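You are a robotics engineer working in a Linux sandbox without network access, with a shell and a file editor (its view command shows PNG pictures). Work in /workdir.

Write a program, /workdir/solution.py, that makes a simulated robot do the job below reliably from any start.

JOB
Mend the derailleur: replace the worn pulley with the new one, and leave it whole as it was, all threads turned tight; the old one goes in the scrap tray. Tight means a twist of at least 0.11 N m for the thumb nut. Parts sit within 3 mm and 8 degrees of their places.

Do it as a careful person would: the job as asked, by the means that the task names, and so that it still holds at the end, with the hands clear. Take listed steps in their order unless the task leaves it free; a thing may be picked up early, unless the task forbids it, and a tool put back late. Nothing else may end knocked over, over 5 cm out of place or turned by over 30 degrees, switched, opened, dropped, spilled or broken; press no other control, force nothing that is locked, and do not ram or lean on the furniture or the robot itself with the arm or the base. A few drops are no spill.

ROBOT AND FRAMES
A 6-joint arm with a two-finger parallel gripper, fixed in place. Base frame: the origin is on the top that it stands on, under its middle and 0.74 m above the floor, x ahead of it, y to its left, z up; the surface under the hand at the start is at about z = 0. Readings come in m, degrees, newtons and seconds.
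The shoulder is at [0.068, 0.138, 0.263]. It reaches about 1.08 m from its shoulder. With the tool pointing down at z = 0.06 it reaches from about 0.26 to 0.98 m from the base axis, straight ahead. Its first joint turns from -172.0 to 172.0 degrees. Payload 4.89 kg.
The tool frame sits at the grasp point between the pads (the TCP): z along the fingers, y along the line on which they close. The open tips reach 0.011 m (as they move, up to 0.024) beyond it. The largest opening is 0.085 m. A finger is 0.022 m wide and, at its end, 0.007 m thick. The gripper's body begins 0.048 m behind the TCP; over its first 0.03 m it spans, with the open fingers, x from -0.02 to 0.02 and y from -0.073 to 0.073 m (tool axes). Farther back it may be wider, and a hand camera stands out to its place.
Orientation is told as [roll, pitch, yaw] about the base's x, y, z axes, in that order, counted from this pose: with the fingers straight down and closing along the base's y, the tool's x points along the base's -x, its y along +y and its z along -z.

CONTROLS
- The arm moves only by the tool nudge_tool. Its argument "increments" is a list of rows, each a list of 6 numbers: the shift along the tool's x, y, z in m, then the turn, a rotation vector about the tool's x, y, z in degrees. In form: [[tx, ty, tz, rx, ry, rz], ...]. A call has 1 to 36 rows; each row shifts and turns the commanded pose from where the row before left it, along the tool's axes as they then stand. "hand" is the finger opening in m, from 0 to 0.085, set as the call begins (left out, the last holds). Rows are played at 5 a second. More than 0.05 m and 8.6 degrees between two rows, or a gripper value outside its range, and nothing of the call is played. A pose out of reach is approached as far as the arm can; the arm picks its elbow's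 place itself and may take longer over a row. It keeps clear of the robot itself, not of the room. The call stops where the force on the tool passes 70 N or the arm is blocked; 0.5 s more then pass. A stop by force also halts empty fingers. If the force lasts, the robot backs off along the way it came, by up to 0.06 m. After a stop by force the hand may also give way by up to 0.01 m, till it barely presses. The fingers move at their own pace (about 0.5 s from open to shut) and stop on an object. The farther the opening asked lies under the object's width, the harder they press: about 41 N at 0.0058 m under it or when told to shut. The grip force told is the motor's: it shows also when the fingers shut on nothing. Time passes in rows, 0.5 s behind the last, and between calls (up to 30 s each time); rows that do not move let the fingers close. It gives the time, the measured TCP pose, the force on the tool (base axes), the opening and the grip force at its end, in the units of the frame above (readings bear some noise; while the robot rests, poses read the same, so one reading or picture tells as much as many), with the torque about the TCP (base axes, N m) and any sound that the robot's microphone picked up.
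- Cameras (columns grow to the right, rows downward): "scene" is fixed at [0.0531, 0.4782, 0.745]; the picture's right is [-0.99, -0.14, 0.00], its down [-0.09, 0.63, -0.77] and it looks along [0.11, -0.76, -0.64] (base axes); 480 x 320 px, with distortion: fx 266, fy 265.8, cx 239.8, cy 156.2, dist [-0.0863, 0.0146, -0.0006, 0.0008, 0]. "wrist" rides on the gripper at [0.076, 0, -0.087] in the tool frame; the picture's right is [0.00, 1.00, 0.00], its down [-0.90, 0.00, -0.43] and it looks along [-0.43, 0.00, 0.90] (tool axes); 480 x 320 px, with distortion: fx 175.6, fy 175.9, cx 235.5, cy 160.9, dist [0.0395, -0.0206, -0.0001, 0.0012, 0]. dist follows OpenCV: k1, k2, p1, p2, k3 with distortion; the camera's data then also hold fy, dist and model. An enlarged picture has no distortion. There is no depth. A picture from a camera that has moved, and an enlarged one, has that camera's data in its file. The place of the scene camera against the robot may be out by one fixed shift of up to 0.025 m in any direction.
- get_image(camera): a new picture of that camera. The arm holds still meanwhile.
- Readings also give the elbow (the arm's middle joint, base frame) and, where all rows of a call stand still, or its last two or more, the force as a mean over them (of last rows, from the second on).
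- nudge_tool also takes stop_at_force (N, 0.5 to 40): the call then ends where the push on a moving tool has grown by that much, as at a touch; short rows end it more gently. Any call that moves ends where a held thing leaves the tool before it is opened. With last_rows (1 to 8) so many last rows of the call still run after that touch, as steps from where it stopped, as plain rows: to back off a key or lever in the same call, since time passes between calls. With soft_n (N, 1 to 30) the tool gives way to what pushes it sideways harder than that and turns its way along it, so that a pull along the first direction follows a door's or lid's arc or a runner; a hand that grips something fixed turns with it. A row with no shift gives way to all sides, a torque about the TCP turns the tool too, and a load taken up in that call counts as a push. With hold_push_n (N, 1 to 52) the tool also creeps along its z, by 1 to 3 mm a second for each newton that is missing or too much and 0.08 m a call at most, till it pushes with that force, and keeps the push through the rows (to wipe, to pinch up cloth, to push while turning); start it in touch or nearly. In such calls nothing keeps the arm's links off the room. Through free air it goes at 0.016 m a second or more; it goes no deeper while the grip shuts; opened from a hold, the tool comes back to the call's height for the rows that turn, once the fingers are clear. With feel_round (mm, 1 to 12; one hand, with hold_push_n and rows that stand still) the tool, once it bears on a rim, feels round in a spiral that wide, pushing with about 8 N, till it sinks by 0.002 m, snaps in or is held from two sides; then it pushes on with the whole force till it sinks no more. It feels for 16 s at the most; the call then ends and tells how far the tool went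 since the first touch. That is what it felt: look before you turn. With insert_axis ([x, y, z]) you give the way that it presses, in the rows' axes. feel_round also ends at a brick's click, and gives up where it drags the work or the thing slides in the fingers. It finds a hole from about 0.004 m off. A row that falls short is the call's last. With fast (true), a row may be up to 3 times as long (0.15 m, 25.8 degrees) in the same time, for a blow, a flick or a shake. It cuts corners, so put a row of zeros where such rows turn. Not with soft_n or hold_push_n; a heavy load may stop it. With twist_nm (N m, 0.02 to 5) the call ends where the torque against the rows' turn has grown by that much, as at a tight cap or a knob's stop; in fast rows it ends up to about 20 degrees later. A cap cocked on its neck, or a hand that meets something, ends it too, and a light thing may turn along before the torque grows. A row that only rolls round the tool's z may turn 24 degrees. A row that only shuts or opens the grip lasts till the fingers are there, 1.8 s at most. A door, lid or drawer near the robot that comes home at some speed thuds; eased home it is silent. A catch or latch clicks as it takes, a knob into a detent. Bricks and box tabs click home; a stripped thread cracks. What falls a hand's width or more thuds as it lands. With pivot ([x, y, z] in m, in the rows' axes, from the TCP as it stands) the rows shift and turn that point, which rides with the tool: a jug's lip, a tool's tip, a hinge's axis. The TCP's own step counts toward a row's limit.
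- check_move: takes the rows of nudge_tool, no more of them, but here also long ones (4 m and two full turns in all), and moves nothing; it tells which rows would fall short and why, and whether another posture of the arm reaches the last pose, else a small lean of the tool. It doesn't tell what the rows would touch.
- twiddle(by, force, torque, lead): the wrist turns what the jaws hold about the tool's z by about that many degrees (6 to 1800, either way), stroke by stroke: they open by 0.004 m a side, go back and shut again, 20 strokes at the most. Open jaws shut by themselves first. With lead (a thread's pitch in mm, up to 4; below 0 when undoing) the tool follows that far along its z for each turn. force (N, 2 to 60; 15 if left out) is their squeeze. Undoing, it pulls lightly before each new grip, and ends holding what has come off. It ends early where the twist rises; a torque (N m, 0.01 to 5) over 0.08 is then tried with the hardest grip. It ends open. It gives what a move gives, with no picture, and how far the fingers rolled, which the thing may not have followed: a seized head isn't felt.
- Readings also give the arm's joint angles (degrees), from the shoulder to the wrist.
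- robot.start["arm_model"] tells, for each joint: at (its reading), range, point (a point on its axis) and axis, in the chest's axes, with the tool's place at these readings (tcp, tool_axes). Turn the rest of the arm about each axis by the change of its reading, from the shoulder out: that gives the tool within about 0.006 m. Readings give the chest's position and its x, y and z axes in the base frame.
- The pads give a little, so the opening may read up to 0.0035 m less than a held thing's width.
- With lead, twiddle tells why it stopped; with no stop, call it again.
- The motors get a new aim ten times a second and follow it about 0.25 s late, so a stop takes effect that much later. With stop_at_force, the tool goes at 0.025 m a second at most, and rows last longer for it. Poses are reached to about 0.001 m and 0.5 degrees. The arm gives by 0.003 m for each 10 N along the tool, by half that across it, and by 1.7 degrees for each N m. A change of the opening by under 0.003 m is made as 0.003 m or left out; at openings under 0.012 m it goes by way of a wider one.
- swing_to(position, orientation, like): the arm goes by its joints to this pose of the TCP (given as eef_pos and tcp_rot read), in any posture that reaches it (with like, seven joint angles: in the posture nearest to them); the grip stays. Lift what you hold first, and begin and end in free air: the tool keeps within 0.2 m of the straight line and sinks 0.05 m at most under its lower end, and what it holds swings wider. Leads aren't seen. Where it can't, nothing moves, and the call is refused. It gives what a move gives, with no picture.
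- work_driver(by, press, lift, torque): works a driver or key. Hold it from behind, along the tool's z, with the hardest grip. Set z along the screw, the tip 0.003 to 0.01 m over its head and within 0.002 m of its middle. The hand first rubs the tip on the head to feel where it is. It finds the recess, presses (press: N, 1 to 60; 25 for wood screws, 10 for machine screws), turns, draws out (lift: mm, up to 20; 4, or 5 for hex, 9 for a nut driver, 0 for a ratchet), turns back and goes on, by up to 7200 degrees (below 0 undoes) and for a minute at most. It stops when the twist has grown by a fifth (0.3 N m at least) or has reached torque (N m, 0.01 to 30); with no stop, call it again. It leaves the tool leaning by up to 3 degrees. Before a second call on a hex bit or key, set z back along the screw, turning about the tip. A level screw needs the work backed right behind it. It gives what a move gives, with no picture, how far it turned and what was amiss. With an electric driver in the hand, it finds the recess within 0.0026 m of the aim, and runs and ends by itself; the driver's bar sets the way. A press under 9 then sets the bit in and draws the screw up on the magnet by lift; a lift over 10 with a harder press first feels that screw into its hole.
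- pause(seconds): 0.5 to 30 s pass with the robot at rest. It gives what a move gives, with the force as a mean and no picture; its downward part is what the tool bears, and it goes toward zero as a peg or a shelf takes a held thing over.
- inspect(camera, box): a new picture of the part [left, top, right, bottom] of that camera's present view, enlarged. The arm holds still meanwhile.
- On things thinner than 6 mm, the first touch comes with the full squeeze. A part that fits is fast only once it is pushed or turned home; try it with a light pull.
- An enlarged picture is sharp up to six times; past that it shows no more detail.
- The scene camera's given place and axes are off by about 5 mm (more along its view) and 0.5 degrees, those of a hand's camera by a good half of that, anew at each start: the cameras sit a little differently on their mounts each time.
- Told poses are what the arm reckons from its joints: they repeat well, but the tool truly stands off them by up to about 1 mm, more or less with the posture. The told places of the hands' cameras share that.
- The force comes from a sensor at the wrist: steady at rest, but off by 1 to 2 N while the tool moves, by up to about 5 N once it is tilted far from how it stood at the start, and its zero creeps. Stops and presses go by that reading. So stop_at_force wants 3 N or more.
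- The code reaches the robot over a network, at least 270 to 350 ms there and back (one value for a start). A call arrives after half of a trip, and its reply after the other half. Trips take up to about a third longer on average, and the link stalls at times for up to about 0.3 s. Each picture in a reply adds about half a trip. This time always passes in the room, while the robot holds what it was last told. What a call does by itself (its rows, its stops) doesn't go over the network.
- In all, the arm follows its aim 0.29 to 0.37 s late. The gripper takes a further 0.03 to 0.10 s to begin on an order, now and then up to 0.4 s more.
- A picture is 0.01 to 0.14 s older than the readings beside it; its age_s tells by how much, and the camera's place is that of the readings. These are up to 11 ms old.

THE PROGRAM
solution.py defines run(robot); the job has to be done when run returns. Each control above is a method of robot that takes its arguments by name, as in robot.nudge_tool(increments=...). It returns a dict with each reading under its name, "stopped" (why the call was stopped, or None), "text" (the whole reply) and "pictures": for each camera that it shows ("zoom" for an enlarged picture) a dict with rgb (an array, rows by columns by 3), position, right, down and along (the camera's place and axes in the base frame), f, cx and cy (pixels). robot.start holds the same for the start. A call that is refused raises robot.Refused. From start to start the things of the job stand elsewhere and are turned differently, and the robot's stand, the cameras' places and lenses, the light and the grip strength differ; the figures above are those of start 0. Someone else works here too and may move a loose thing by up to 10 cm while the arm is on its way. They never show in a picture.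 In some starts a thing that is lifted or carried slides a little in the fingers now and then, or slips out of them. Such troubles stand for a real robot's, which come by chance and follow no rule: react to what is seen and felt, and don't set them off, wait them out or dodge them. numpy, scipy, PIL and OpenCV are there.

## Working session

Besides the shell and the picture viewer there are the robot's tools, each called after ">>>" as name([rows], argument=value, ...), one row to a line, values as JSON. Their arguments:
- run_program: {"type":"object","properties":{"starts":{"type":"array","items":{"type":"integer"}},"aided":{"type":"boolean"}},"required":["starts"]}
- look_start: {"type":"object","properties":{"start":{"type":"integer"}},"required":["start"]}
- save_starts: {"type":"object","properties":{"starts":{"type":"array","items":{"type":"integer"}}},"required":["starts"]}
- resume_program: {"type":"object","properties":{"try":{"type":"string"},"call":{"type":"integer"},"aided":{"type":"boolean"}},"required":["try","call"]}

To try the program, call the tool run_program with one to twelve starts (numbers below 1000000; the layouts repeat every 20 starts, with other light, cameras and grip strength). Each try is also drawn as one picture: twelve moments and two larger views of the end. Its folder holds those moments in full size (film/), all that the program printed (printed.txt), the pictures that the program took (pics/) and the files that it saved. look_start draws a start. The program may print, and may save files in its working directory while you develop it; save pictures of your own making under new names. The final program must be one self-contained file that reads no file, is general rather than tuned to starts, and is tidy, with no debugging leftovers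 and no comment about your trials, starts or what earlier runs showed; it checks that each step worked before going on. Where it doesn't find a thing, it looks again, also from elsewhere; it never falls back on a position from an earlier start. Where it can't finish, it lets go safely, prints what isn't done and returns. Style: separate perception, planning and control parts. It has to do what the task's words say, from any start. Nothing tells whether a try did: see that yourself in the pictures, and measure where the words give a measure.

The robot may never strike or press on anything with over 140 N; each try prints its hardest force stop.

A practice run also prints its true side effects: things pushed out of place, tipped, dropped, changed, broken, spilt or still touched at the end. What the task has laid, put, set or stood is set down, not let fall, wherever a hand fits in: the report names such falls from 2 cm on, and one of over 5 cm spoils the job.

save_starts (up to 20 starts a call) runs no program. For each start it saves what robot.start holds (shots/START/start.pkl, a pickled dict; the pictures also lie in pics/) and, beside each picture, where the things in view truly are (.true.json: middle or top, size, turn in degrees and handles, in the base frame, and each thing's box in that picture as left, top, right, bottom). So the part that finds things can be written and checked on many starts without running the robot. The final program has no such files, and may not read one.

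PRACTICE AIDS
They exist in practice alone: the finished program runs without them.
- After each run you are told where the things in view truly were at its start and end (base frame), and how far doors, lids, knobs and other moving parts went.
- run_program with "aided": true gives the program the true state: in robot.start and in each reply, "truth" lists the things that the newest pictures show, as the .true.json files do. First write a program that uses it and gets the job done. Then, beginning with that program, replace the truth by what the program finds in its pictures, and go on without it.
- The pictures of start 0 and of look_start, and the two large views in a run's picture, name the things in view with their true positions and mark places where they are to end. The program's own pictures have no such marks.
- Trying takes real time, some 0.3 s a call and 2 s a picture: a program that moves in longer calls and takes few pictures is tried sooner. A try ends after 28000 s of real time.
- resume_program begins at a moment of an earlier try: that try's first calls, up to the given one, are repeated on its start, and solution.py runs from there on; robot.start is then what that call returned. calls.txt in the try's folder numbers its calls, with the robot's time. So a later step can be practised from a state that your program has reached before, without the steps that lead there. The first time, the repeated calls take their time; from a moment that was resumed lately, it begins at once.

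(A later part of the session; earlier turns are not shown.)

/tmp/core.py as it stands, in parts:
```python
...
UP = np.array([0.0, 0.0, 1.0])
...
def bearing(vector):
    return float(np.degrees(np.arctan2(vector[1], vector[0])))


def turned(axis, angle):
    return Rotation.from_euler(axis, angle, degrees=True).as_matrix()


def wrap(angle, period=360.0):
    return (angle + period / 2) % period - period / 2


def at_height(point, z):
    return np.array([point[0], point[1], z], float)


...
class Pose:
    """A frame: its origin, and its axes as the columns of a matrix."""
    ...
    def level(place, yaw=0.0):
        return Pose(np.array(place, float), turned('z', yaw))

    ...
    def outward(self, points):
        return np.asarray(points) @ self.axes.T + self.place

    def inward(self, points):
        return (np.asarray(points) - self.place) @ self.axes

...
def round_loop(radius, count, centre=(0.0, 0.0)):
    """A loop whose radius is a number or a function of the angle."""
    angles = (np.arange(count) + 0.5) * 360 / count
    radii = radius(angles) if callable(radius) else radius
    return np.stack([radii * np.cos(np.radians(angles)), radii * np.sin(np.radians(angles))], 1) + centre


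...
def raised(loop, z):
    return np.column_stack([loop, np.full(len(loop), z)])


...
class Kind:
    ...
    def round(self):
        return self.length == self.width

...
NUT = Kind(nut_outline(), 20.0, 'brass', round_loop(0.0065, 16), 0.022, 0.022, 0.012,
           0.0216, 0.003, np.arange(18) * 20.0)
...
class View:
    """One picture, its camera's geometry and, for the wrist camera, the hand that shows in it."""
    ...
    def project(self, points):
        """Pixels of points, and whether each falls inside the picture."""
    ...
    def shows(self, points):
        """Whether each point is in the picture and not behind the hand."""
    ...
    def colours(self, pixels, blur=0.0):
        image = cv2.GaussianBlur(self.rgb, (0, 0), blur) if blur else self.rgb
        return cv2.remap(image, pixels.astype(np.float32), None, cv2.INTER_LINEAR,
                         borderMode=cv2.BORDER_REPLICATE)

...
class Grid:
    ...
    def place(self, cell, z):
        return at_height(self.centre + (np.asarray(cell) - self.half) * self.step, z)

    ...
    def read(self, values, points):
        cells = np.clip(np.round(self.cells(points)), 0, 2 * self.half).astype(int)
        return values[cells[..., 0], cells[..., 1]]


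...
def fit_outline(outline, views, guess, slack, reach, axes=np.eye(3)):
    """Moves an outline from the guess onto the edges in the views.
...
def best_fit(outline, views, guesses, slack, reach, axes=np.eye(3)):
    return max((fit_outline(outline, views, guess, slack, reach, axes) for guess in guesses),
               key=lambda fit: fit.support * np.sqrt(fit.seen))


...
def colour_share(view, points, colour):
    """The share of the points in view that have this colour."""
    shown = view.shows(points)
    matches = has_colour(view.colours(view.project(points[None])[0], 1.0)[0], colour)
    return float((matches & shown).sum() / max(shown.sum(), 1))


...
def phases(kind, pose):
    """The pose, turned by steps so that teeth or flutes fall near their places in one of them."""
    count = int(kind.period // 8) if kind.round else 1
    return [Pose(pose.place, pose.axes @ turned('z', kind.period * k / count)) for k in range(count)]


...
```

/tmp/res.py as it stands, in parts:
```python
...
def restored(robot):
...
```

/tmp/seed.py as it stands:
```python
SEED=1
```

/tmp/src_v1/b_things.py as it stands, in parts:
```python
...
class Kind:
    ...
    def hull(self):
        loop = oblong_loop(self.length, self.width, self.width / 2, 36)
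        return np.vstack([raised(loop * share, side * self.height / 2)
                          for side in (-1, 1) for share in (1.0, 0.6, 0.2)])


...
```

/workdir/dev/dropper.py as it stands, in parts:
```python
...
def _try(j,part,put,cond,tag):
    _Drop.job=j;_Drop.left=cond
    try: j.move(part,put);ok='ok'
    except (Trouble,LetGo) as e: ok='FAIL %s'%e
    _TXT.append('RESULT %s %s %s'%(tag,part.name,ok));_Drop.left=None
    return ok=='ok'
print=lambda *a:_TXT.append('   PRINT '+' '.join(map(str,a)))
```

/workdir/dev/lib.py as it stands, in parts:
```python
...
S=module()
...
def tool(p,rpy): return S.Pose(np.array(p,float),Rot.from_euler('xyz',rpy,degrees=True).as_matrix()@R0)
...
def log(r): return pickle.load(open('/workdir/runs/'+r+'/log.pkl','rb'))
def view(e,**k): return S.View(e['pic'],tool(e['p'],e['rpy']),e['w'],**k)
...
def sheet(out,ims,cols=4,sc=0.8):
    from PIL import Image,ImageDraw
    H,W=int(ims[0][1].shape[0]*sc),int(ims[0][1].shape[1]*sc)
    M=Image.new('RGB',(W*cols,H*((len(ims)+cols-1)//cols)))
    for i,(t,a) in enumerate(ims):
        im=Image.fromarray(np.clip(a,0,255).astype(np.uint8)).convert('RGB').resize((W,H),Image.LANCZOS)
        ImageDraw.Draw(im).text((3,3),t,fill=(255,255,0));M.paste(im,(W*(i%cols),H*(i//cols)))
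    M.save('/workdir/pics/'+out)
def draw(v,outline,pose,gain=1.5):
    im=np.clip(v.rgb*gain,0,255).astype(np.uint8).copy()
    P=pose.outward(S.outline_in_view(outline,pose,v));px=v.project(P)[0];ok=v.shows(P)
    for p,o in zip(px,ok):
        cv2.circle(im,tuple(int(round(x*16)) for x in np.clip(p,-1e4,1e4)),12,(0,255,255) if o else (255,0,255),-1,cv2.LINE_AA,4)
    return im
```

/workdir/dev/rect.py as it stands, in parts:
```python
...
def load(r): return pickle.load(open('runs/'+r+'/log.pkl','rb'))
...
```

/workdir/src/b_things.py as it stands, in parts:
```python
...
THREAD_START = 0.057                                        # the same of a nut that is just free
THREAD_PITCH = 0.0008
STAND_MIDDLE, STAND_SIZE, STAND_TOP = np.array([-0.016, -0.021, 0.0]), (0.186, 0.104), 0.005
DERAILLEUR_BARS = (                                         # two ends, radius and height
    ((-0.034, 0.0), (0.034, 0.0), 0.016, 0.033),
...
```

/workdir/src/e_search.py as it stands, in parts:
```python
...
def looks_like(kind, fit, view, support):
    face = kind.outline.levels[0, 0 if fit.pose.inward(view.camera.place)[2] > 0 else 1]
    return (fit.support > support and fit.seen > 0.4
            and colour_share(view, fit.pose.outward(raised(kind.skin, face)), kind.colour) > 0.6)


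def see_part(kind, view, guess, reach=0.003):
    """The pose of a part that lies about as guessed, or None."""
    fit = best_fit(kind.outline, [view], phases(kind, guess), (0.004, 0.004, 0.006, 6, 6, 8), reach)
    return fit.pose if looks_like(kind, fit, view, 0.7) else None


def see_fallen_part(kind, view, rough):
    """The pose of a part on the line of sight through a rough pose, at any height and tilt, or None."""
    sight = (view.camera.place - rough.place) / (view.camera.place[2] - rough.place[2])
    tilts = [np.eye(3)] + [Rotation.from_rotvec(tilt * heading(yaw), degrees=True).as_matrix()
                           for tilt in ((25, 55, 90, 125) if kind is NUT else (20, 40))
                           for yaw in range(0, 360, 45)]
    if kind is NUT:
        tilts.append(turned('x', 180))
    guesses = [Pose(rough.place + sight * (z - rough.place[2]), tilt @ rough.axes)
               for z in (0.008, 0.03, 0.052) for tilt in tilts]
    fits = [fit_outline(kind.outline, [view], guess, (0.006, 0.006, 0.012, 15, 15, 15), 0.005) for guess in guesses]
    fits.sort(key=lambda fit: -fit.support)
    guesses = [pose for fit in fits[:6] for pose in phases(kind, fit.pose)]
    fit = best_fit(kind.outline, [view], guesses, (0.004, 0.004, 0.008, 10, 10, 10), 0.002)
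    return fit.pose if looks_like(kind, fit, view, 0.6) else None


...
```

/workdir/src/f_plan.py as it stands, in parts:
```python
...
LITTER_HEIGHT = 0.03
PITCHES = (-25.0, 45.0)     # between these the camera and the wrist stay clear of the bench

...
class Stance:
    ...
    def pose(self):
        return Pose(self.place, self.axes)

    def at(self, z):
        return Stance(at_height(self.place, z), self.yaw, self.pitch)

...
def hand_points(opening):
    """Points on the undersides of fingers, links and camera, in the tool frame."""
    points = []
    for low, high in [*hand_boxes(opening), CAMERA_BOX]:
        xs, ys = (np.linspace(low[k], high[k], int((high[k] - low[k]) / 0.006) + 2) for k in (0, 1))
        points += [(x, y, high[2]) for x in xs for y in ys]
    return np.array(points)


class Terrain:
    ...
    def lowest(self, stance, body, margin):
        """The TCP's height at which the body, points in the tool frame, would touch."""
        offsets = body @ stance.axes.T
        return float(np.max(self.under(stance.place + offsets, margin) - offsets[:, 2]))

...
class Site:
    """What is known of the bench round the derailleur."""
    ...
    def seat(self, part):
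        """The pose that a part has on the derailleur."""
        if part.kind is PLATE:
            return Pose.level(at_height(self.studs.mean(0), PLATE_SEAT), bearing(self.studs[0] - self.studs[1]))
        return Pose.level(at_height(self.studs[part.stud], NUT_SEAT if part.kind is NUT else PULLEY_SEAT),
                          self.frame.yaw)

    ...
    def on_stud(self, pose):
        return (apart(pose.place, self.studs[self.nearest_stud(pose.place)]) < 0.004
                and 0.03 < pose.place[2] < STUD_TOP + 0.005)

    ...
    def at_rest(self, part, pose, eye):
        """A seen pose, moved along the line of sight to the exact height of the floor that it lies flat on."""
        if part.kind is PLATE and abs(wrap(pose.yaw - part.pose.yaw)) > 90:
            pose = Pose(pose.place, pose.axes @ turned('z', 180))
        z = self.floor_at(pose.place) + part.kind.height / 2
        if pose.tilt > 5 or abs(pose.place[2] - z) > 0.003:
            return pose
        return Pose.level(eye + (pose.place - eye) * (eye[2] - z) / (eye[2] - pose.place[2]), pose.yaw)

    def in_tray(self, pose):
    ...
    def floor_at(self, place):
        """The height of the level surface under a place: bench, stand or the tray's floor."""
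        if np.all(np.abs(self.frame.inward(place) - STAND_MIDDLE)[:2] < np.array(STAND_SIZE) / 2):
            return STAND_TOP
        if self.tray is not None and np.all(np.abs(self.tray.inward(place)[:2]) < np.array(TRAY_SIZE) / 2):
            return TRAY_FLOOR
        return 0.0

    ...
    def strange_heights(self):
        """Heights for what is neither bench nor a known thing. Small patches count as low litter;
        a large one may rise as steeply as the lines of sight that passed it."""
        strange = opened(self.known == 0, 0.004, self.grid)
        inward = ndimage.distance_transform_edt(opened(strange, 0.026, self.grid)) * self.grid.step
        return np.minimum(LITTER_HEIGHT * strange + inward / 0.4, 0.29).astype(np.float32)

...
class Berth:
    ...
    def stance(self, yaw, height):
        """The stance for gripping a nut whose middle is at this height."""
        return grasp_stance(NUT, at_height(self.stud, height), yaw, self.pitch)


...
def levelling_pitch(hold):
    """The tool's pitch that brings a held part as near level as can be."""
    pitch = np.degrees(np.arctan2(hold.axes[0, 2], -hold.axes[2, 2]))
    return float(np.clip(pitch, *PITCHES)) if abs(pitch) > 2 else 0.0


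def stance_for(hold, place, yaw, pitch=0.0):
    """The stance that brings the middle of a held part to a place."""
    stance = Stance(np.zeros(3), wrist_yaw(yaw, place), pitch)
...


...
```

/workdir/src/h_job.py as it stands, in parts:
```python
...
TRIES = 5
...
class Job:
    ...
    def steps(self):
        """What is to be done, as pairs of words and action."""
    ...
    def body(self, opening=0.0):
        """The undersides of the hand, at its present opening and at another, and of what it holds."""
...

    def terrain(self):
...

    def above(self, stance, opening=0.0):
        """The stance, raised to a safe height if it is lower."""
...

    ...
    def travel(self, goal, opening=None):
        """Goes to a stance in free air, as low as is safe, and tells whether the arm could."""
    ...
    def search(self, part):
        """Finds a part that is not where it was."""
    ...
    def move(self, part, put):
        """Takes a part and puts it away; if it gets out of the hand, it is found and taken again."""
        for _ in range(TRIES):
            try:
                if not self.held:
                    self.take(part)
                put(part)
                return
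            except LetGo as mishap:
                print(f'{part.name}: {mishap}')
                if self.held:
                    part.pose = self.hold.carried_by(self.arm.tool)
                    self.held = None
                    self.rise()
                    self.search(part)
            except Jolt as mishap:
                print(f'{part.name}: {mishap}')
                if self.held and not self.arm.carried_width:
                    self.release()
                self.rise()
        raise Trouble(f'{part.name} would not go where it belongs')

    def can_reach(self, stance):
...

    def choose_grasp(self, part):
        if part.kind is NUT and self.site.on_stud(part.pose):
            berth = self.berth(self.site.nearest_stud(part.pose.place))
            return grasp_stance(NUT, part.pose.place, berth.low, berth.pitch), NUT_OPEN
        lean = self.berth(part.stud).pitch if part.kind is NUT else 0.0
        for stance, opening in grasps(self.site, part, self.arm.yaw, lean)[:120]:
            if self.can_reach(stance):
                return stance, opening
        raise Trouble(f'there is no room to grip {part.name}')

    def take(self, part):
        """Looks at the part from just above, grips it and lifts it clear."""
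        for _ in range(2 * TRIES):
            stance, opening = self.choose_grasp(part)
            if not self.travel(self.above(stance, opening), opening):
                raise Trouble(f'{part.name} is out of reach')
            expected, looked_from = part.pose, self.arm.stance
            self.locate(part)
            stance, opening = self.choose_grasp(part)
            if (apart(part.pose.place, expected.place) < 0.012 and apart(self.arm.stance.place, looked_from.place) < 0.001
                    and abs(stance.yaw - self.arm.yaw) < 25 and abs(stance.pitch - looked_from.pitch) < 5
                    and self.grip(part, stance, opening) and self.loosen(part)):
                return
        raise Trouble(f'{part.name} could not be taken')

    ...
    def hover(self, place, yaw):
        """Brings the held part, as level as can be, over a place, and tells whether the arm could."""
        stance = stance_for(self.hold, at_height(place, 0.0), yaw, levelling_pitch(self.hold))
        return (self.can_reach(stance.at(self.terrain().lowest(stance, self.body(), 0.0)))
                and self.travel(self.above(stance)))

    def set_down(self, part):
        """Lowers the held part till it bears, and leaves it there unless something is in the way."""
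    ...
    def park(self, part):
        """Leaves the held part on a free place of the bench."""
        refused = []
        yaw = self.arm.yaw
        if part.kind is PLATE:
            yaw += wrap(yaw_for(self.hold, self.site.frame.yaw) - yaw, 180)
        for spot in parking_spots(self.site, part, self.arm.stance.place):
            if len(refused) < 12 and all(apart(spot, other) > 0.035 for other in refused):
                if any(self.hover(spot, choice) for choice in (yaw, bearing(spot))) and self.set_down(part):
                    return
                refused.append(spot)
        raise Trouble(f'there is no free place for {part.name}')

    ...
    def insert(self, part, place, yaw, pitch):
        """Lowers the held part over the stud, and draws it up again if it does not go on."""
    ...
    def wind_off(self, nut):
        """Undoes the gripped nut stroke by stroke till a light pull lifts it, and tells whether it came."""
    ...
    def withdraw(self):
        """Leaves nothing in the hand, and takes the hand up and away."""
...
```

```bash
cd /workdir && cat > /tmp/t20.py <<'E'
import sys;sys.path.insert(0,'dev')
from lib import *
L=log('020_start235');ims=[]
for i in (8,203,207,223,227,247,251,289,293,315,335,338):
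    for k in range(i,i+3):
        if L[k][0]=='inspect': break
    r=L[k][2];p=r['pictures']['zoom']
    t=[x for x in r.get('truth',[]) if x['name']=='thumb nut']
    print(k,[{a:b for a,b in x.items() if a not in('name','box')} for x in t][:2])
    ims.append((str(k),np.asarray(p['rgb'])*1.3))
sheet('flip.png',ims,4,0.75)
E
python /tmp/t20.py | cut -c1-330
```

```text
8 [{'centre': [0.523, -0.389, 0.006], 'size': [0.022, 0.022, 0.012], 'yaw': 149.0, 'tilt': 0, 'foot_top_z': [0.0, 0.012]}, {'centre': [0.475, -0.341, 0.006], 'size': [0.022, 0.022, 0.012], 'yaw': 149.0, 'tilt': 0, 'foot_top_z': [0.0, 0.012]}]
203 []
207 []
223 [{'centre': [0.523, -0.389, 0.006], 'size': [0.022, 0.022, 0.012], 'yaw': 149.0, 'tilt': 0, 'foot_top_z': [0.0, 0.012]}, {'centre': [0.49, -0.327, 0.006], 'size': [0.022, 0.022, 0.012], 'yaw': -88.0, 'tilt': 180, 'foot_top_z': [0.0, 0.012]}]
227 [{'centre': [0.523, -0.389, 0.006], 'size': [0.022, 0.022, 0.012], 'yaw': 149.0, 'tilt': 0, 'foot_top_z': [0.0, 0.012]}, {'centre': [0.49, -0.327, 0.006], 'size': [0.022, 0.022, 0.012], 'yaw': -88.0, 'tilt': 180, 'foot_top_z': [0.0, 0.012]}]
247 [{'centre': [0.523, -0.389, 0.006], 'size': [0.022, 0.022, 0.012], 'yaw': 149.0, 'tilt': 0, 'foot_top_z': [0.0, 0.012]}, {'centre': [0.476, -0.364, 0.006], 'size': [0.022, 0.022, 0.012], 'yaw': 27.0, 'tilt': 0, 'foot_top_z': [0.0, 0.012]}]
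251 [{'centre': [0.523, -0.389, 0.006], 'size': [0.022, 0.022, 0.012], 'yaw': 149.0, 'tilt': 0, 'foot_top_z': [0.0, 0.012]}, {'centre': [0.476, -0.364, 0.006], 'size': [0.022, 0.022, 0.012], 'yaw': 27.0, 'tilt': 0, 'foot_top_z': [0.0, 0.012]}]
289 [{'centre': [0.523, -0.389, 0.006], 'size': [0.022, 0.022, 0.012], 'yaw': 149.0, 'tilt': 0, 'foot_top_z': [0.0, 0.012]}, {'centre': [0.484, -0.337, 0.006], 'size': [0.022, 0.022, 0.012], 'yaw': -33.0, 'tilt': 180, 'foot_top_z': [0.0, 0.012]}]
293 [{'centre': [0.523, -0.389, 0.006], 'size': [0.022, 0.022, 0.012], 'yaw': 149.0, 'tilt': 0, 'foot_top_z': [0.0, 0.012]}, {'centre': [0.484, -0.337, 0.006], 'size': [0.022, 0.022, 0.012], 'yaw': -33.0, 'tilt': 180, 'foot_top_z': [0.0, 0.012]}]
315 []
335 [{'centre': [0.523, -0.389, 0.006], 'size': [0.022, 0.022, 0.012], 'yaw': 149.0, 'tilt': 0, 'foot_top_z': [0.0, 0.012]}, {'centre': [0.421, -0.407, 0.051], 'size': [0.022, 0.022, 0.012], 'yaw': -45.0, 'tilt': 180, 'foot_top_z': [0.045, 0.057]}]
338 [{'centre': [0.523, -0.389, 0.006], 'size': [0.022, 0.022, 0.012], 'yaw': 149.0, 'tilt': 0, 'foot_top_z': [0.0, 0.012]}, {'centre': [0.421, -0.407, 0.051], 'size': [0.022, 0.022, 0.012], 'yaw': -45.0, 'tilt': 180, 'foot_top_z': [0.045, 0.057]}]
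```

View /workdir/pics/flip.png

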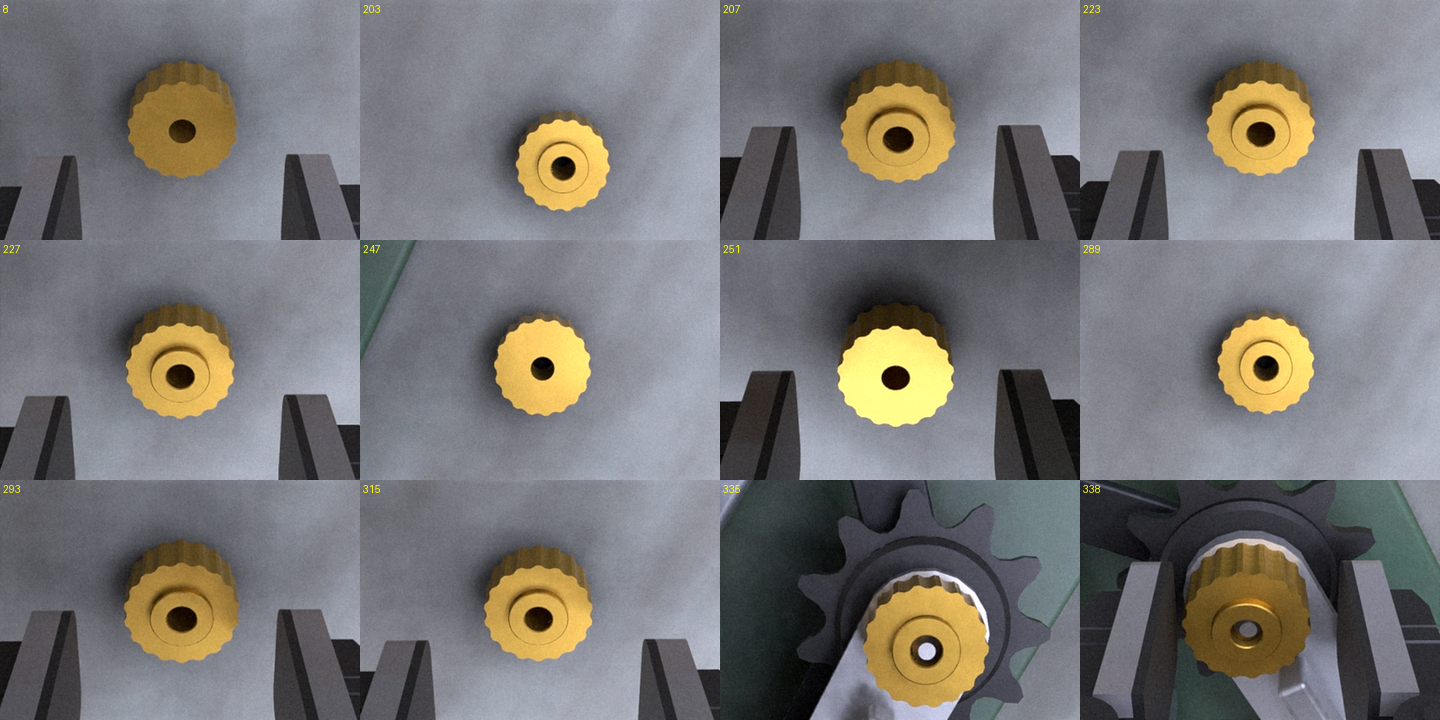

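```bash
cd /workdir && cat > /tmp/t21.py <<'E'
import sys,re,os;sys.path.insert(0,'dev')
from lib import *
def nutviews(run,limit=99):
    L=log(run);out=[]
    for l in open('runs/%s/steps.txt'%run):
        m=re.search(r'#(\d+) t\d+ spot\(\w+ thumb nut, .*-> P\[(.*?), (.*?), (.*?)\] y(\S+) t(\S+)',l)
        if not m: continue
        i=int(m[1]);assert L[i][0]=='inspect'
        k=max(x for x in range(i) if 'eef_pos' in L[x][2]);r=L[k][2]
        v=S.View(L[i][2]['pictures']['zoom'],tool(r['eef_pos'],r['tcp_rot']),r['width'])
        g=S.Pose.level(np.array([float(m[2]),float(m[3]),float(m[4])])/1e3,float(m[5]))
        out.append((i,v,g))
    return out[:limit]
def ring(view,pose):
    res=[]
    for radii in (np.arange(0.0048,0.00711,0.0001),np.arange(0.0073,0.00961,0.0001)):
        pts=np.stack([pose.outward(S.raised(S.round_loop(r,72),0.0075 if radii[0]<0.005 else 0.006)) for r in radii],1)
        light=np.log(view.colours(view.project(pts)[0],0.7).sum(-1)+15)
        light=S.ndimage.uniform_filter1d(light,5,0,mode='wrap')
        dip=np.abs(light[:,6:]-light[:,:-6]).max(1)
        res.append(np.percentile(dip[view.shows(pts).all(1)],40))
    return res
if __name__=='__main__':
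  for run in ['020_start235']+[d.split('/')[-1] for d in sorted(glob.glob('runs/01[348]_*'))]:
    o=[]
    for i,v,g in nutviews(run):
        f=S.best_fit(S.NUT.outline,[v],S.phases(S.NUT,g),(0.006,0.006,0.008,6,6,8),0.004)
        a,b=ring(v,f.pose);o.append((i,a,b))
    if run.startswith('020'): print([(i,round(a,3),round(b,3)) for i,a,b in o])
    elif o: print(run,len(o),'max %.3f ref %.3f'%(max(x[1] for x in o),max(x[2] for x in o)))
E
python /tmp/t21.py | sed 's/np.float32//g'
```

```text
[(8, (0.018), (0.017)), (25, (0.021), (0.018)), (28, (0.028), (0.034)), (45, (0.019), (0.018)), (48, (0.027), (0.025)), (63, (0.019), (0.016)), (67, (0.014), (0.016)), (87, (0.02), (0.025)), (90, (0.029), (0.03)), (110, (0.021), (0.02)), (113, (0.027), (0.027)), (131, (0.015), (0.017)), (135, (0.02), (0.015)), (155, (0.022), (0.023)), (158, (0.036), (0.03)), (178, (0.022), (0.018)), (181, (0.029), (0.029)), (203, (0.218), (0.016)), (207, (0.22), (0.019)), (223, (0.204), (0.019)), (227, (0.208), (0.017)), (247, (0.015), (0.012)), (251, (0.009), (0.011)), (268, (0.022), (0.02)), (271, (0.025), (0.024)), (289, (0.242), (0.011)), (293, (0.189), (0.024)), (311, (0.202), (0.015)), (315, (0.224), (0.017)), (335, (0.266), (0.017)), (338, (0.147), (0.033))]
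013_start200 7 max 0.016 ref 0.017
013_start201 8 max 0.019 ref 0.018
013_start202 9 max 0.029 ref 0.026
014_start203 8 max 0.014 ref 0.020
014_start204 2 max 0.013 ref 0.018
014_start205 10 max 0.027 ref 0.027
014_start206 8 max 0.029 ref 0.032
014_start207 8 max 0.023 ref 0.025
014_start208 8 max 0.025 ref 0.026
014_start209 8 max 0.023 ref 0.024
014_start210 8 max 0.014 ref 0.018
014_start211 8 max 0.017 ref 0.021
014_start212 8 max 0.021 ref 0.018
014_start213 8 max 0.025 ref 0.031
014_start218 8 max 0.018 ref 0.018
018_start235 8 max 0.034 ref 0.038
018_start244 8 max 0.023 ref 0.019
```

```bash
cd /workdir && python - <<'E'
import pickle,numpy as np
st=pickle.load(open('shots/0/start.pkl','rb'))
m=st['arm_model']
for k,v in m.items():
    if k=='joints':
        for j in v: print(j)
    else: print(k,v)
E
```

```text
at [-3.22, 9.38, 0.0, 98.35, 107.66, 90.04, -3.19]
range [[-170.0, 170.0], [-95.0, 112.0], [0.0, 0.0], [2.0, 164.0], [-66.0, 273.0], [-170.0, 170.0], [-175.0, 175.0]]
point [[0.06, 0.0, 0.0], [0.0678, 0.1378, 0.0], [0.0678, 0.1378, 0.0], [0.1296, 0.0031, 0.4193], [0.5023, -0.0179, 0.2999], [0.5095, 0.1089, 0.2999], [0.6092, 0.1032, 0.1998]]
axis [[0.0, 0.0, 1.0], [0.0562, 0.9984, 0.0], [0.0, 0.0, 0.0], [0.0562, 0.9984, 0.0], [-0.0562, -0.9984, 0.0], [-0.9984, 0.0562, 0.0013], [-0.0014, -0.0006, -1.0]]
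slides [False, False, False, False, False, False, False]
tcp [0.609, 0.1031, 0.0578]
tool_axes [[-1.0, 0.0007, 0.0014], [0.0006, 1.0, -0.0006], [-0.0014, -0.0006, -1.0]]
```

View /workdir/runs/020_start235/film.png

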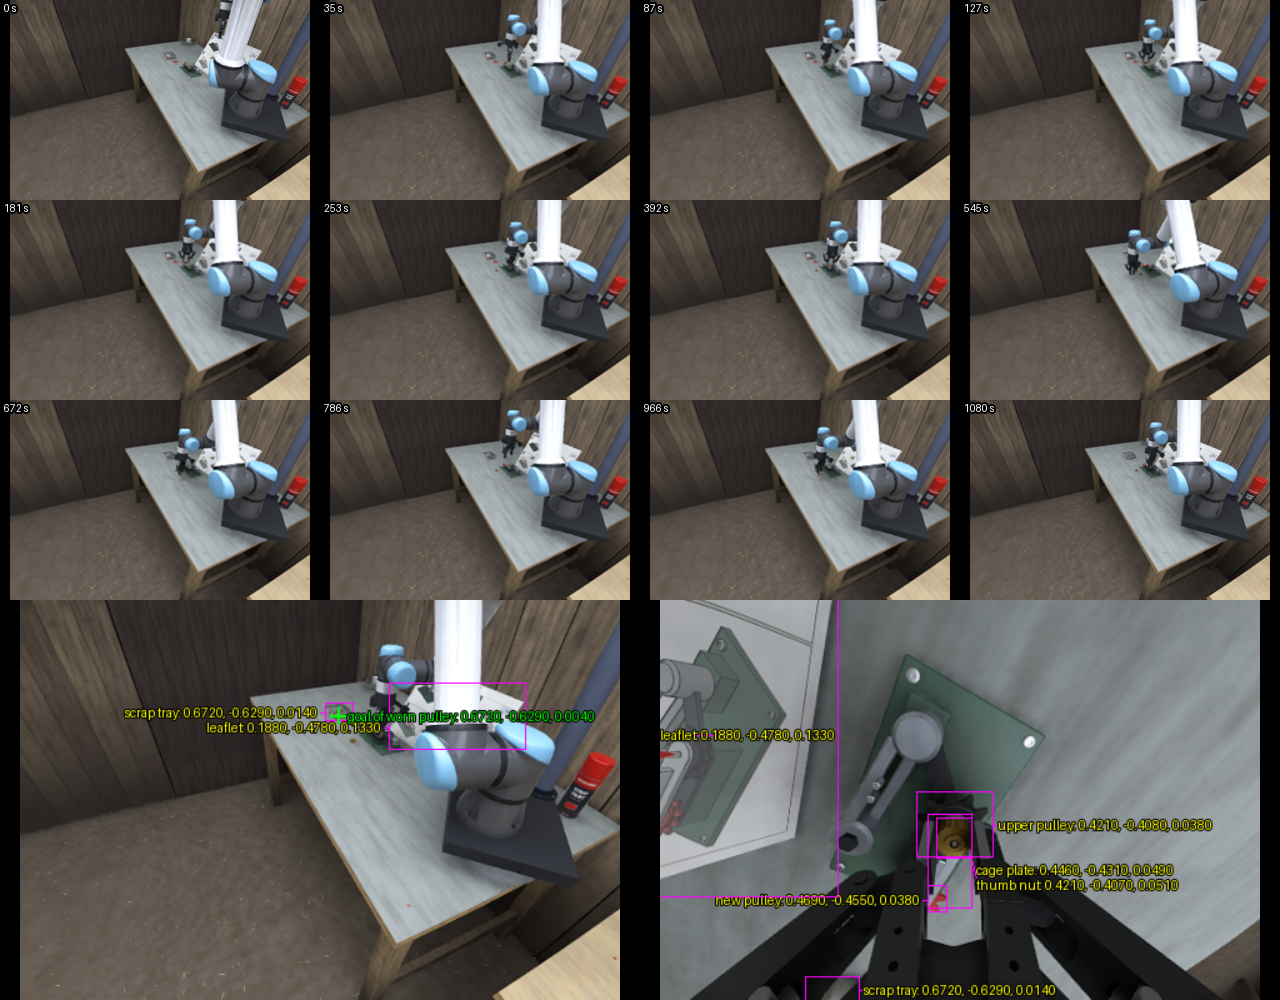

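```bash
cd /workdir && cp -r src /tmp/src_v2 && python - <<'E'
def sub(p,a,b):
    s=open(p).read();assert s.count(a)==1,(p,a,s.count(a));open(p,'w').write(s.replace(a,b))
# perception
sub('src/e_search.py','''def see_part(kind, view, guess, reach=0.003):
    """The pose of a part that lies about as guessed, or None."""
    fit = best_fit(kind.outline, [view], phases(kind, guess), (0.004, 0.004, 0.006, 6, 6, 8), reach)
    return fit.pose if looks_like(kind, fit, view, 0.7) else None
''','''def ring_contrast(view, pose, radius, z):
    """How sharply the light changes, most of the way round, across a circle about a part's axis."""
    points = np.stack([pose.outward(raised(round_loop(radius + step, 72), z))
                       for step in np.linspace(-0.0012, 0.0012, 25)], 1)
    light = np.log(view.colours(view.project(points)[0], 0.7).sum(-1) + 15)
    light = ndimage.uniform_filter1d(light, 5, 0, mode='wrap')
    changes = np.abs(light[:, 6:] - light[:, :-6]).max(1)[view.shows(points).all(1)]
    return float(np.percentile(changes, 40)) if len(changes) else 0.0


def right_way_round(kind, view, pose):
    """Settles which face of a round part is its top: a nut has its collar below, a pulley is alike on both."""
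    over = Pose(pose.place, pose.axes @ turned('x', 180))
    if kind is not NUT:
        return over if kind.round and pose.tilt > 90 else pose
    eye = pose.inward(view.camera.place)
    if abs(eye[2]) < 0.4 * np.linalg.norm(eye):
        return pose
    face = NUT.outline.levels[0, 0 if eye[2] > 0 else 1]
    collar = (ring_contrast(view, pose, COLLAR_RADIUS, face + 0.0015 * np.sign(eye[2]))
              > 0.04 + 1.5 * ring_contrast(view, pose, 0.0085, face))
    if collar == (eye[2] < 0):
        return pose
    over.place = pose.outward(0.002 * UP)
    return fit_outline(NUT.outline, [view], over, (0.002, 0.002, 0.004, 6, 6, 4), 0.0012).pose


def see_part(kind, view, guess):
    """The pose of a part that lies about as guessed, or None."""
    fit = best_fit(kind.outline, [view], phases(kind, guess), (0.004, 0.004, 0.006, 6, 6, 8), 0.003)
    return right_way_round(kind, view, fit.pose) if looks_like(kind, fit, view, 0.7) else None
''')
sub('src/e_search.py','''    return fit.pose if looks_like(kind, fit, view, 0.6) else None''','''    return right_way_round(kind, view, fit.pose) if looks_like(kind, fit, view, 0.6) else None''')
sub('src/b_things.py','''THREAD_PITCH = 0.0008
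''','''THREAD_PITCH = 0.0008
COLLAR_RADIUS = 0.006                                       # under a nut's knob
''')
# planning
sub('src/f_plan.py','PITCHES = (-25.0, 45.0) ','PITCHES = (-25.0, 55.0) ')
sub('src/f_plan.py','''    """Points on the undersides of fingers, links and camera, in the tool frame."""
    points = []
''','''    """Points on the undersides of fingers, links, camera and the pitched wrist, in the tool frame."""
    points = [(-0.055, y, z) for y in np.linspace(-0.05, 0.05, 9) for z in np.linspace(-0.3, -0.14, 12)]
''')
sub('src/f_plan.py','''        z = self.floor_at(pose.place) + part.kind.height / 2
        if pose.tilt > 5 or abs(pose.place[2] - z) > 0.003:
            return pose
        return Pose.level(eye + (pose.place - eye) * (eye[2] - z) / (eye[2] - pose.place[2]), pose.yaw)
''','''        axes = pose.axes
        if abs(wrap(pose.tilt, 180)) < 5:
            axes = turned('z', pose.yaw) @ turned('x', 180 * (pose.tilt > 90))
        z = self.floor_at(pose.place) - np.min(part.kind.hull() @ axes[2])
        if abs(pose.place[2] - z) > 0.003:
            return pose
        return Pose(eye + (pose.place - eye) * (eye[2] - z) / (eye[2] - pose.place[2]), axes)
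''')
sub('src/f_plan.py','''"""A seen pose, moved along the line of sight to the exact height of the floor that it lies flat on."""''','''"""A seen pose, moved along the line of sight to the exact height of the floor that it lies on."""''')
# job
sub('src/h_job.py','''        stance = stance_for(self.hold, at_height(place, 0.0), yaw, levelling_pitch(self.hold))
        return (self.can_reach(stance.at(self.terrain().lowest(stance, self.body(), 0.0)))
                and self.travel(self.above(stance)))
''','''        stance, terrain = stance_for(self.hold, at_height(place, 0.0), yaw, levelling_pitch(self.hold)), self.terrain()
        down = stance.at(terrain.lowest(stance, self.body(), 0.0))
        gap = down.place[2] - terrain.lowest(stance, self.hold.outward(self.held.kind.hull()), 0.0)
        return gap < 0.012 and self.can_reach(down) and self.travel(self.above(stance))
''')
sub('src/h_job.py','''                if any(self.hover(spot, choice) for choice in (yaw, bearing(spot))) and self.set_down(part):
''','''                yaws = [bearing(spot) + turn for turn in (0, -45, 45, -90, 90)]
                if levelling_pitch(self.hold) < 25:
                    yaws.insert(0, yaw)
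                if any(self.hover(spot, choice) for choice in yaws) and self.set_down(part):
''')
sub('src/h_job.py','''        if part.kind is NUT and self.site.on_stud(part.pose):
            free = self.wind_off(part)''','''        if part.kind is NUT and self.site.on_stud(part.pose) and part.pose.tilt < 30:
            free = self.wind_off(part)''')
sub('src/h_job.py','''        for _ in range(TRIES):
            try:''','''        for _ in range(2 * TRIES):
            try:''')
E
cat > /tmp/t22.py <<'E'
import sys;sys.path.insert(0,'dev');sys.path.insert(0,'/tmp')
from t21 import *
print([(i,round(S.see_part(S.NUT,v,g).tilt),round(S.see_part(S.NUT,v,g).place[2]*1e3,1)) if S.see_part(S.NUT,v,g) else (i,None) for i,v,g in nutviews('020_start235')])
E
python /tmp/t22.py| sed 's/np.float64//g'
cat > /tmp/p_nut.py <<'E'
def _at(rng,j,z):
    y=rng.uniform(0.004,0.042)
    return lambda j,p: abs(j.site.frame.inward(p.place)[1]-y)<0.01 and p.place[2]>z
def _run(robot):
    j=restored(robot);rng=np.random.default_rng(SEED);nut=j.nuts[1];seat=j.site.seat(nut)
    Job.wind_on=lambda s,b:setattr(s.arm,'carried_width',None)
    Site.sits_home=lambda s,p:s.on_stud(p.pose)
    for n in range(4):
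        if not _try(j,nut,j.mount,_at(rng,j,0.06),'mount%d'%n): break
        if not _try(j,nut,j.park,_at(rng,j,0.066),'park%d'%n): break
    j.withdraw()
E
python dev/build.py /tmp/res.py dev/dropper.py /tmp/seed.py /tmp/p_nut.py
```

```text
[(8, 0, (1.2)), (25, 1, (52.4)), (28, 0, (52.4)), (45, 0, (52.3)), (48, 0, (52.5)), (63, 0, (1.4)), (67, 0, (1.8)), (87, 1, (52.1)), (90, 0, (52.3)), (110, 0, (52.4)), (113, 0, (52.5)), (131, 0, (1.7)), (135, 0, (1.4)), (155, 1, (52.3)), (158, 0, (52.2)), (178, 0, (52.6)), (181, 0, (52.6)), (203, 179, (1.8)), (207, 179, (2.7)), (223, 180, (2.7)), (227, 180, (2.7)), (247, 0, (1.7)), (251, 0, (1.9)), (268, 0, (52.4)), (271, 0, (52.5)), (289, 180, (1.5)), (293, 180, (2.5)), (311, 180, (2.6)), (315, 180, (3.0)), (335, 177, (46.4)), (338, 180, (46.9))]
1862 lines
```

>>> resume_program(try="018_start235", call=344, aided=true)

```text
start 235: the program ran to its end; ended at 1322 s after 575 calls; force stops 0; side effects: none; picture: runs/021_start235/film.png
truly, at the start (base frame, m): upper pulley middle [0.421, -0.407, 0.038], turned 135.0 degrees; new pulley middle [0.582, -0.54, 0.005], turned -88.0 degrees; cage plate middle [0.445, -0.431, 0.049], turned 135.0 degrees; thumb nut middle [0.47, -0.455, 0.052], turned 135.0 degrees; thumb nut middle [0.421, -0.407, 0.052], turned 135.0 degrees; worn pulley middle [0.47, -0.455, 0.038], turned 135.0 degrees; scrap tray top [0.672, -0.629, 0.004], turned 135.0 degrees; leaflet middle [0.188, -0.478, 0.133], turned 139.0 degrees
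truly, at the end (base frame, m): upper pulley middle [0.421, -0.408, 0.038], turned 132.0 degrees; new pulley middle [0.469, -0.455, 0.038], turned -167.0 degrees; cage plate middle [0.446, -0.431, 0.049], turned 135.0 degrees; thumb nut middle [0.523, -0.389, 0.006], turned 149.0 degrees; thumb nut middle [0.448, -0.376, 0.009], turned 51.0 degrees; worn pulley middle [0.671, -0.63, 0.009], turned -159.0 degrees; scrap tray top [0.672, -0.629, 0.004], turned 135.0 degrees; leaflet middle [0.188, -0.478, 0.133], turned 139.0 degrees; scrap tray middle [0.672, -0.629, 0.014], turned 135.0 degrees
```

```bash
cd /workdir; cat > dev/drops.py <<'E'
import sys,re,pickle,numpy as np
run=sys.argv[1];L=pickle.load(open('/workdir/runs/%s/log.pkl'%run,'rb'))
names={'thumb nut':'thumb nut','cage plate':'cage plate','worn pulley':'worn pulley','new pulley':'new pulley'}
for l in open('/workdir/runs/%s/steps.txt'%run):
    s=l.strip()
    m=re.match(r'#(\d+) t\d+ spot\((?:first |second )?(.*?), P\[(.*?)\].* -> (.*)',s)
    if m:
        g=np.array(eval(m[3]))/1e3;tr=''
        for k in range(int(m[1]),min(int(m[1])+1,len(L))):
            t=[x for x in L[k][2].get('truth',[]) if x['name']==m[2] and 'centre' in x]
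            if t: t=min(t,key=lambda x:np.hypot(*(np.array(x['centre'])-g)[:2]));tr='TRUE %s t%s'%((np.array(t['centre'])*1e3).round().astype(int).tolist(),t.get('tilt'))
        if len(sys.argv)>2 or m[4]=='None' or float(m[4].split(' t')[-1])>3 or (tr and t.get('tilt',0)>3): print('   #%s spot'%m[1],m[4],tr)
    elif re.search('DROP|RESULT|PRINT|Error|Traceback',s) or ('-> False' in s and 'hover' not in s) or re.search(r' grip\(.* p-?[1-9]',s) or ('!!' in s and 'LetGo' not in s): print(s[:150].replace('the second thumb ','').replace('second thumb ',''))
E
python dev/drops.py 021_start235
```

```text
DROP nut at P[-35.5, 17.3, 69.0] y101.9 t0.2
PRINT nut: it slipped out of the fingers
   #25 spot P[448.8, -369.1, 6.0] y-0.3 t180.0 
   #29 spot P[449.2, -369.7, 6.0] y-0.3 t180.0 
#31 t616 grip(nut, S[454.3, -361.0, 27.6] y-120.3 p-25, 0.0346) -> True
   #44 spot P[479.9, -350.7, 12.4] y22.2 t53.8 TRUE [480, -351, 11] t90
PRINT nut: it was put down for a better grip
   #48 spot P[480.0, -350.9, 11.0] y53.8 t90.1 TRUE [480, -351, 11] t90
#50 t649 grip(nut, S[472.8, -345.6, 30.3] y-36.2 p-25, 0.0346) -> True
PRINT nut: it was put down for a better grip
RESULT mount0 nut ok
DROP nut at P[-37.2, 34.0, 69.1] y143.9 t0.3
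PRINT nut: it slipped out of the fingers
   #112 spot P[583.6, -318.7, 11.0] y10.0 t89.7 TRUE [583, -316, 11] t90
   #116 spot P[583.3, -315.6, 11.0] y10.1 t89.9 TRUE [583, -316, 11] t90
   #121 spot P[583.3, -316.9, 11.1] y10.5 t89.1 TRUE [583, -316, 11] t90
#123 t751 grip(nut, S[584.9, -325.7, 30.3] y99.9 p-25, 0.0346) -> True
RESULT park0 nut ok
DROP nut at P[-27.9, 17.5, 69.0] y47.5 t0.1
PRINT nut: it slipped out of the fingers
   #160 spot P[471.2, -369.9, 6.0] y4.1 t180.0 TRUE [472, -370, 6] t180
   #164 spot P[471.3, -370.0, 6.0] y4.0 t180.0 TRUE [472, -370, 6] t180
#166 t816 grip(nut, S[475.7, -360.9, 27.6] y-116.0 p-25, 0.0346) -> True
   #182 spot P[476.2, -353.5, 12.4] y18.2 t54.3 TRUE [476, -354, 11] t90
PRINT nut: it was put down for a better grip
   #186 spot P[476.0, -353.7, 11.0] y54.1 t90.1 TRUE [476, -354, 11] t90
#188 t852 grip(nut, S[468.8, -348.4, 30.2] y-36.1 p-25, 0.0346) -> True
PRINT nut: it was put down for a better grip
RESULT mount1 nut ok
DROP nut at P[-37.6, 34.1, 69.0] y-176.6 t0.5
PRINT nut: it slipped out of the fingers
   #244 spot P[501.7, -331.2, 6.0] y1.4 t180.0 TRUE [502, -331, 6] t180
   #248 spot P[499.5, -330.1, 6.0] y1.2 t0.0 TRUE [502, -331, 6] t180
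   #253 spot P[503.1, -331.3, 6.0] y1.4 t180.0 TRUE [502, -331, 6] t180
   #258 spot P[500.0, -330.2, 6.0] y1.5 t0.0 TRUE [502, -331, 6] t180
   #263 spot P[503.3, -331.3, 6.0] y1.5 t180.0 TRUE [502, -331, 6] t180
   #268 spot P[502.2, -331.4, 6.0] y1.5 t180.0 TRUE [502, -331, 6] t180
#270 t949 grip(nut, S[492.6, -328.2, 27.6] y-18.5 p-25, 0.0346) -> True
PRINT nut: it slipped out of the fingers
   #281 spot P[496.8, -333.8, 6.0] y-2.7 t180.0 TRUE [497, -333, 6] t180
   #285 spot P[494.7, -332.7, 6.0] y-2.7 t0.0 TRUE [497, -333, 6] t180
   #290 spot P[498.2, -334.1, 6.0] y-2.7 t180.0 TRUE [497, -333, 6] t180
   #295 spot P[495.0, -332.9, 6.0] y-2.7 t0.0 TRUE [497, -333, 6] t180
   #300 spot P[498.6, -334.0, 6.0] y-2.5 t180.0 TRUE [497, -333, 6] t180
   #305 spot P[497.3, -334.1, 6.0] y-2.8 t180.0 TRUE [497, -333, 6] t180
#307 t984 grip(nut, S[488.0, -330.2, 27.6] y-22.8 p-25, 0.0346) -> True
   #320 spot P[489.9, -331.5, 9.1] y18.6 t54.0 TRUE [491, -332, 11] t90
RESULT park1 nut ok
   #324 spot P[490.7, -332.2, 11.0] y56.1 t89.8 TRUE [491, -332, 11] t90
#326 t1014 grip(nut, S[483.2, -327.3, 30.3] y-33.7 p-25, 0.0346) -> True
PRINT nut: it was put down for a better grip
DROP nut at P[-35.8, 17.1, 69.0] y85.1 t0.1
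PRINT nut: it slipped out of the fingers
   #365 spot P[480.6, -335.5, 6.0] y-1.9 t180.0 TRUE [481, -335, 6] t180
   #369 spot P[478.3, -334.3, 6.0] y17.7 t0.0 TRUE [481, -335, 6] t180
   #374 spot P[482.1, -336.0, 6.0] y18.1 t180.0 TRUE [481, -335, 6] t180
   #379 spot P[478.5, -334.4, 6.0] y17.9 t0.0 TRUE [481, -335, 6] t180
   #384 spot P[481.9, -335.7, 6.0] y18.2 t180.0 TRUE [481, -335, 6] t180
   #389 spot P[480.8, -335.5, 6.0] y17.8 t180.0 TRUE [481, -335, 6] t180
#391 t1091 grip(nut, S[471.5, -331.6, 27.6] y-22.2 p-25, 0.0346) -> True
   #407 spot P[471.1, -329.0, 11.0] y57.2 t89.3 TRUE [473, -330, 11] t90
PRINT nut: it was put down for a better grip
   #412 spot P[474.3, -330.8, 11.1] y56.4 t91.4 TRUE [473, -330, 11] t90
   #417 spot P[472.5, -330.0, 11.0] y57.5 t90.1 TRUE [473, -330, 11] t90
#419 t1142 grip(nut, S[464.9, -325.1, 30.3] y-32.4 p-25, 0.0346) -> True
PRINT nut: it was put down for a better grip
RESULT mount2 nut ok
#455 t1194 move(nut, g) !! Trouble('nut could not be taken')
DROP nut at P[-35.6, 17.2, 69.0] y123.8 t0.2
PRINT nut: it slipped out of the fingers
   #475 spot P[446.2, -376.9, 10.7] y9.1 t170.9 TRUE [448, -376, 9] t161
#476 t1219 take(nut) !! Trouble('nut could not be taken')
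   #479 spot P[446.3, -377.2, 8.9] y7.2 t163.1 TRUE [448, -376, 9] t161
   #484 spot None TRUE [448, -376, 9] t161
   #490 spot P[448.2, -376.4, 8.6] y7.3 t165.1 TRUE [448, -376, 9] t161
   #495 spot None TRUE [448, -376, 9] t161
   #501 spot P[447.2, -376.8, 8.5] y7.3 t165.9 TRUE [448, -376, 9] t161
   #506 spot P[446.9, -376.6, 8.3] y7.5 t167.2 TRUE [448, -376, 9] t161
   #511 spot None TRUE [448, -376, 9] t161
   #517 spot P[448.3, -376.2, 8.6] y7.1 t165.1 TRUE [448, -376, 9] t161
   #522 spot None TRUE [448, -376, 9] t161
   #528 spot P[448.1, -376.4, 8.6] y7.5 t165.5 TRUE [448, -376, 9] t161
   #533 spot None TRUE [448, -376, 9] t161
   #539 spot P[446.8, -375.7, 8.5] y7.0 t165.7 TRUE [448, -376, 9] t161
   #544 spot None TRUE [448, -376, 9] t161
   #550 spot P[447.9, -376.4, 8.7] y7.0 t164.9 TRUE [448, -376, 9] t161
   #555 spot None TRUE [448, -376, 9] t161
   #561 spot P[448.1, -376.9, 8.4] y7.5 t166.4 TRUE [448, -376, 9] t161
   #566 spot None TRUE [448, -376, 9] t161
   #572 spot P[447.6, -375.2, 8.6] y7.2 t165.4 TRUE [448, -376, 9] t161
RESULT park2 nut FAIL nut could not be taken
```

```bash
cd /workdir && cat >> dev/lib.py <<'E'
def mount_of(run):
    st=pickle.load(open('/workdir/runs/%s/states.pkl'%run,'rb'));st=[s for s in st.values() if s][-1];return st['mount'],st['white']
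def zview(run,L,i):
    k=max(x for x in range(i) if 'eef_pos' in L[x][2]);r=L[k][2];m,w=mount_of(run)
    p=L[i][2]['pictures'];return S.View(p.get('zoom') or p['wrist'],tool(r['eef_pos'],r['tcp_rot']),r['width'],m,w)
E
cat > /tmp/t23.py <<'E'
import sys;sys.path.insert(0,'dev')
from lib import *
run='021_start235';L=log(run);ims=[]
def P(p,y,t): return S.Pose(np.array(p)/1e3,S.turned('z',y)@S.turned('x',t))
for i,g in ((248,P([502,-331.3,6],1.4,180)),(268,P([502,-331.3,6],1.4,180)),(369,P([481,-335.5,6],-2,180)),(484,P([447.5,-376.5,8.7],7,165)),(495,P([447.5,-376.5,8.7],7,165)),(479,P([447.5,-376.5,8.7],7,165)),(44,P([480,-351,11],53.8,90)),(48,P([480,-351,11],53.8,90))):
    v=zview(run,L,i);f=S.best_fit(S.NUT.outline,[v],S.phases(S.NUT,g),(0.004,0.004,0.006,6,6,8),0.003)
    eye=f.pose.inward(v.camera.place);face=0.006 if eye[2]>0 else -0.004
    print(i,'sup %.2f seen %.2f cos %.2f'%(f.support,f.seen,eye[2]/np.linalg.norm(eye)),'col %.2f'%S.colour_share(v,f.pose.outward(S.raised(S.NUT.skin,face)),'brass'),'ring %.3f %.3f'%(S.ring_contrast(v,f.pose,0.006,face+0.0015*np.sign(eye[2])),S.ring_contrast(v,f.pose,0.0085,face)),round(f.pose.tilt))
    ims.append((str(i),draw(v,S.NUT.outline,f.pose,1.2)))
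sheet('flip.png',ims,4,0.75)
E
python /tmp/t23.py
```

```text
248 sup 0.12 seen 1.00 cos -0.66 col 1.00 ring 0.078 0.118 178
268 sup 0.05 seen 1.00 cos -0.66 col 1.00 ring 0.117 0.087 179
369 sup 0.08 seen 1.00 cos -0.63 col 0.69 ring 0.025 0.052 179
484 sup 0.08 seen 1.00 cos -0.77 col 1.00 ring 0.171 0.229 162
495 sup 0.11 seen 1.00 cos -0.75 col 0.81 ring 0.185 0.093 162
479 sup 0.11 seen 1.00 cos -0.72 col 1.00 ring 0.043 0.101 168
44 sup 0.68 seen 1.00 cos 0.30 col 0.94 ring 0.092 0.033 90
48 sup 0.07 seen 1.00 cos -0.76 col 1.00 ring 0.025 0.027 91
```

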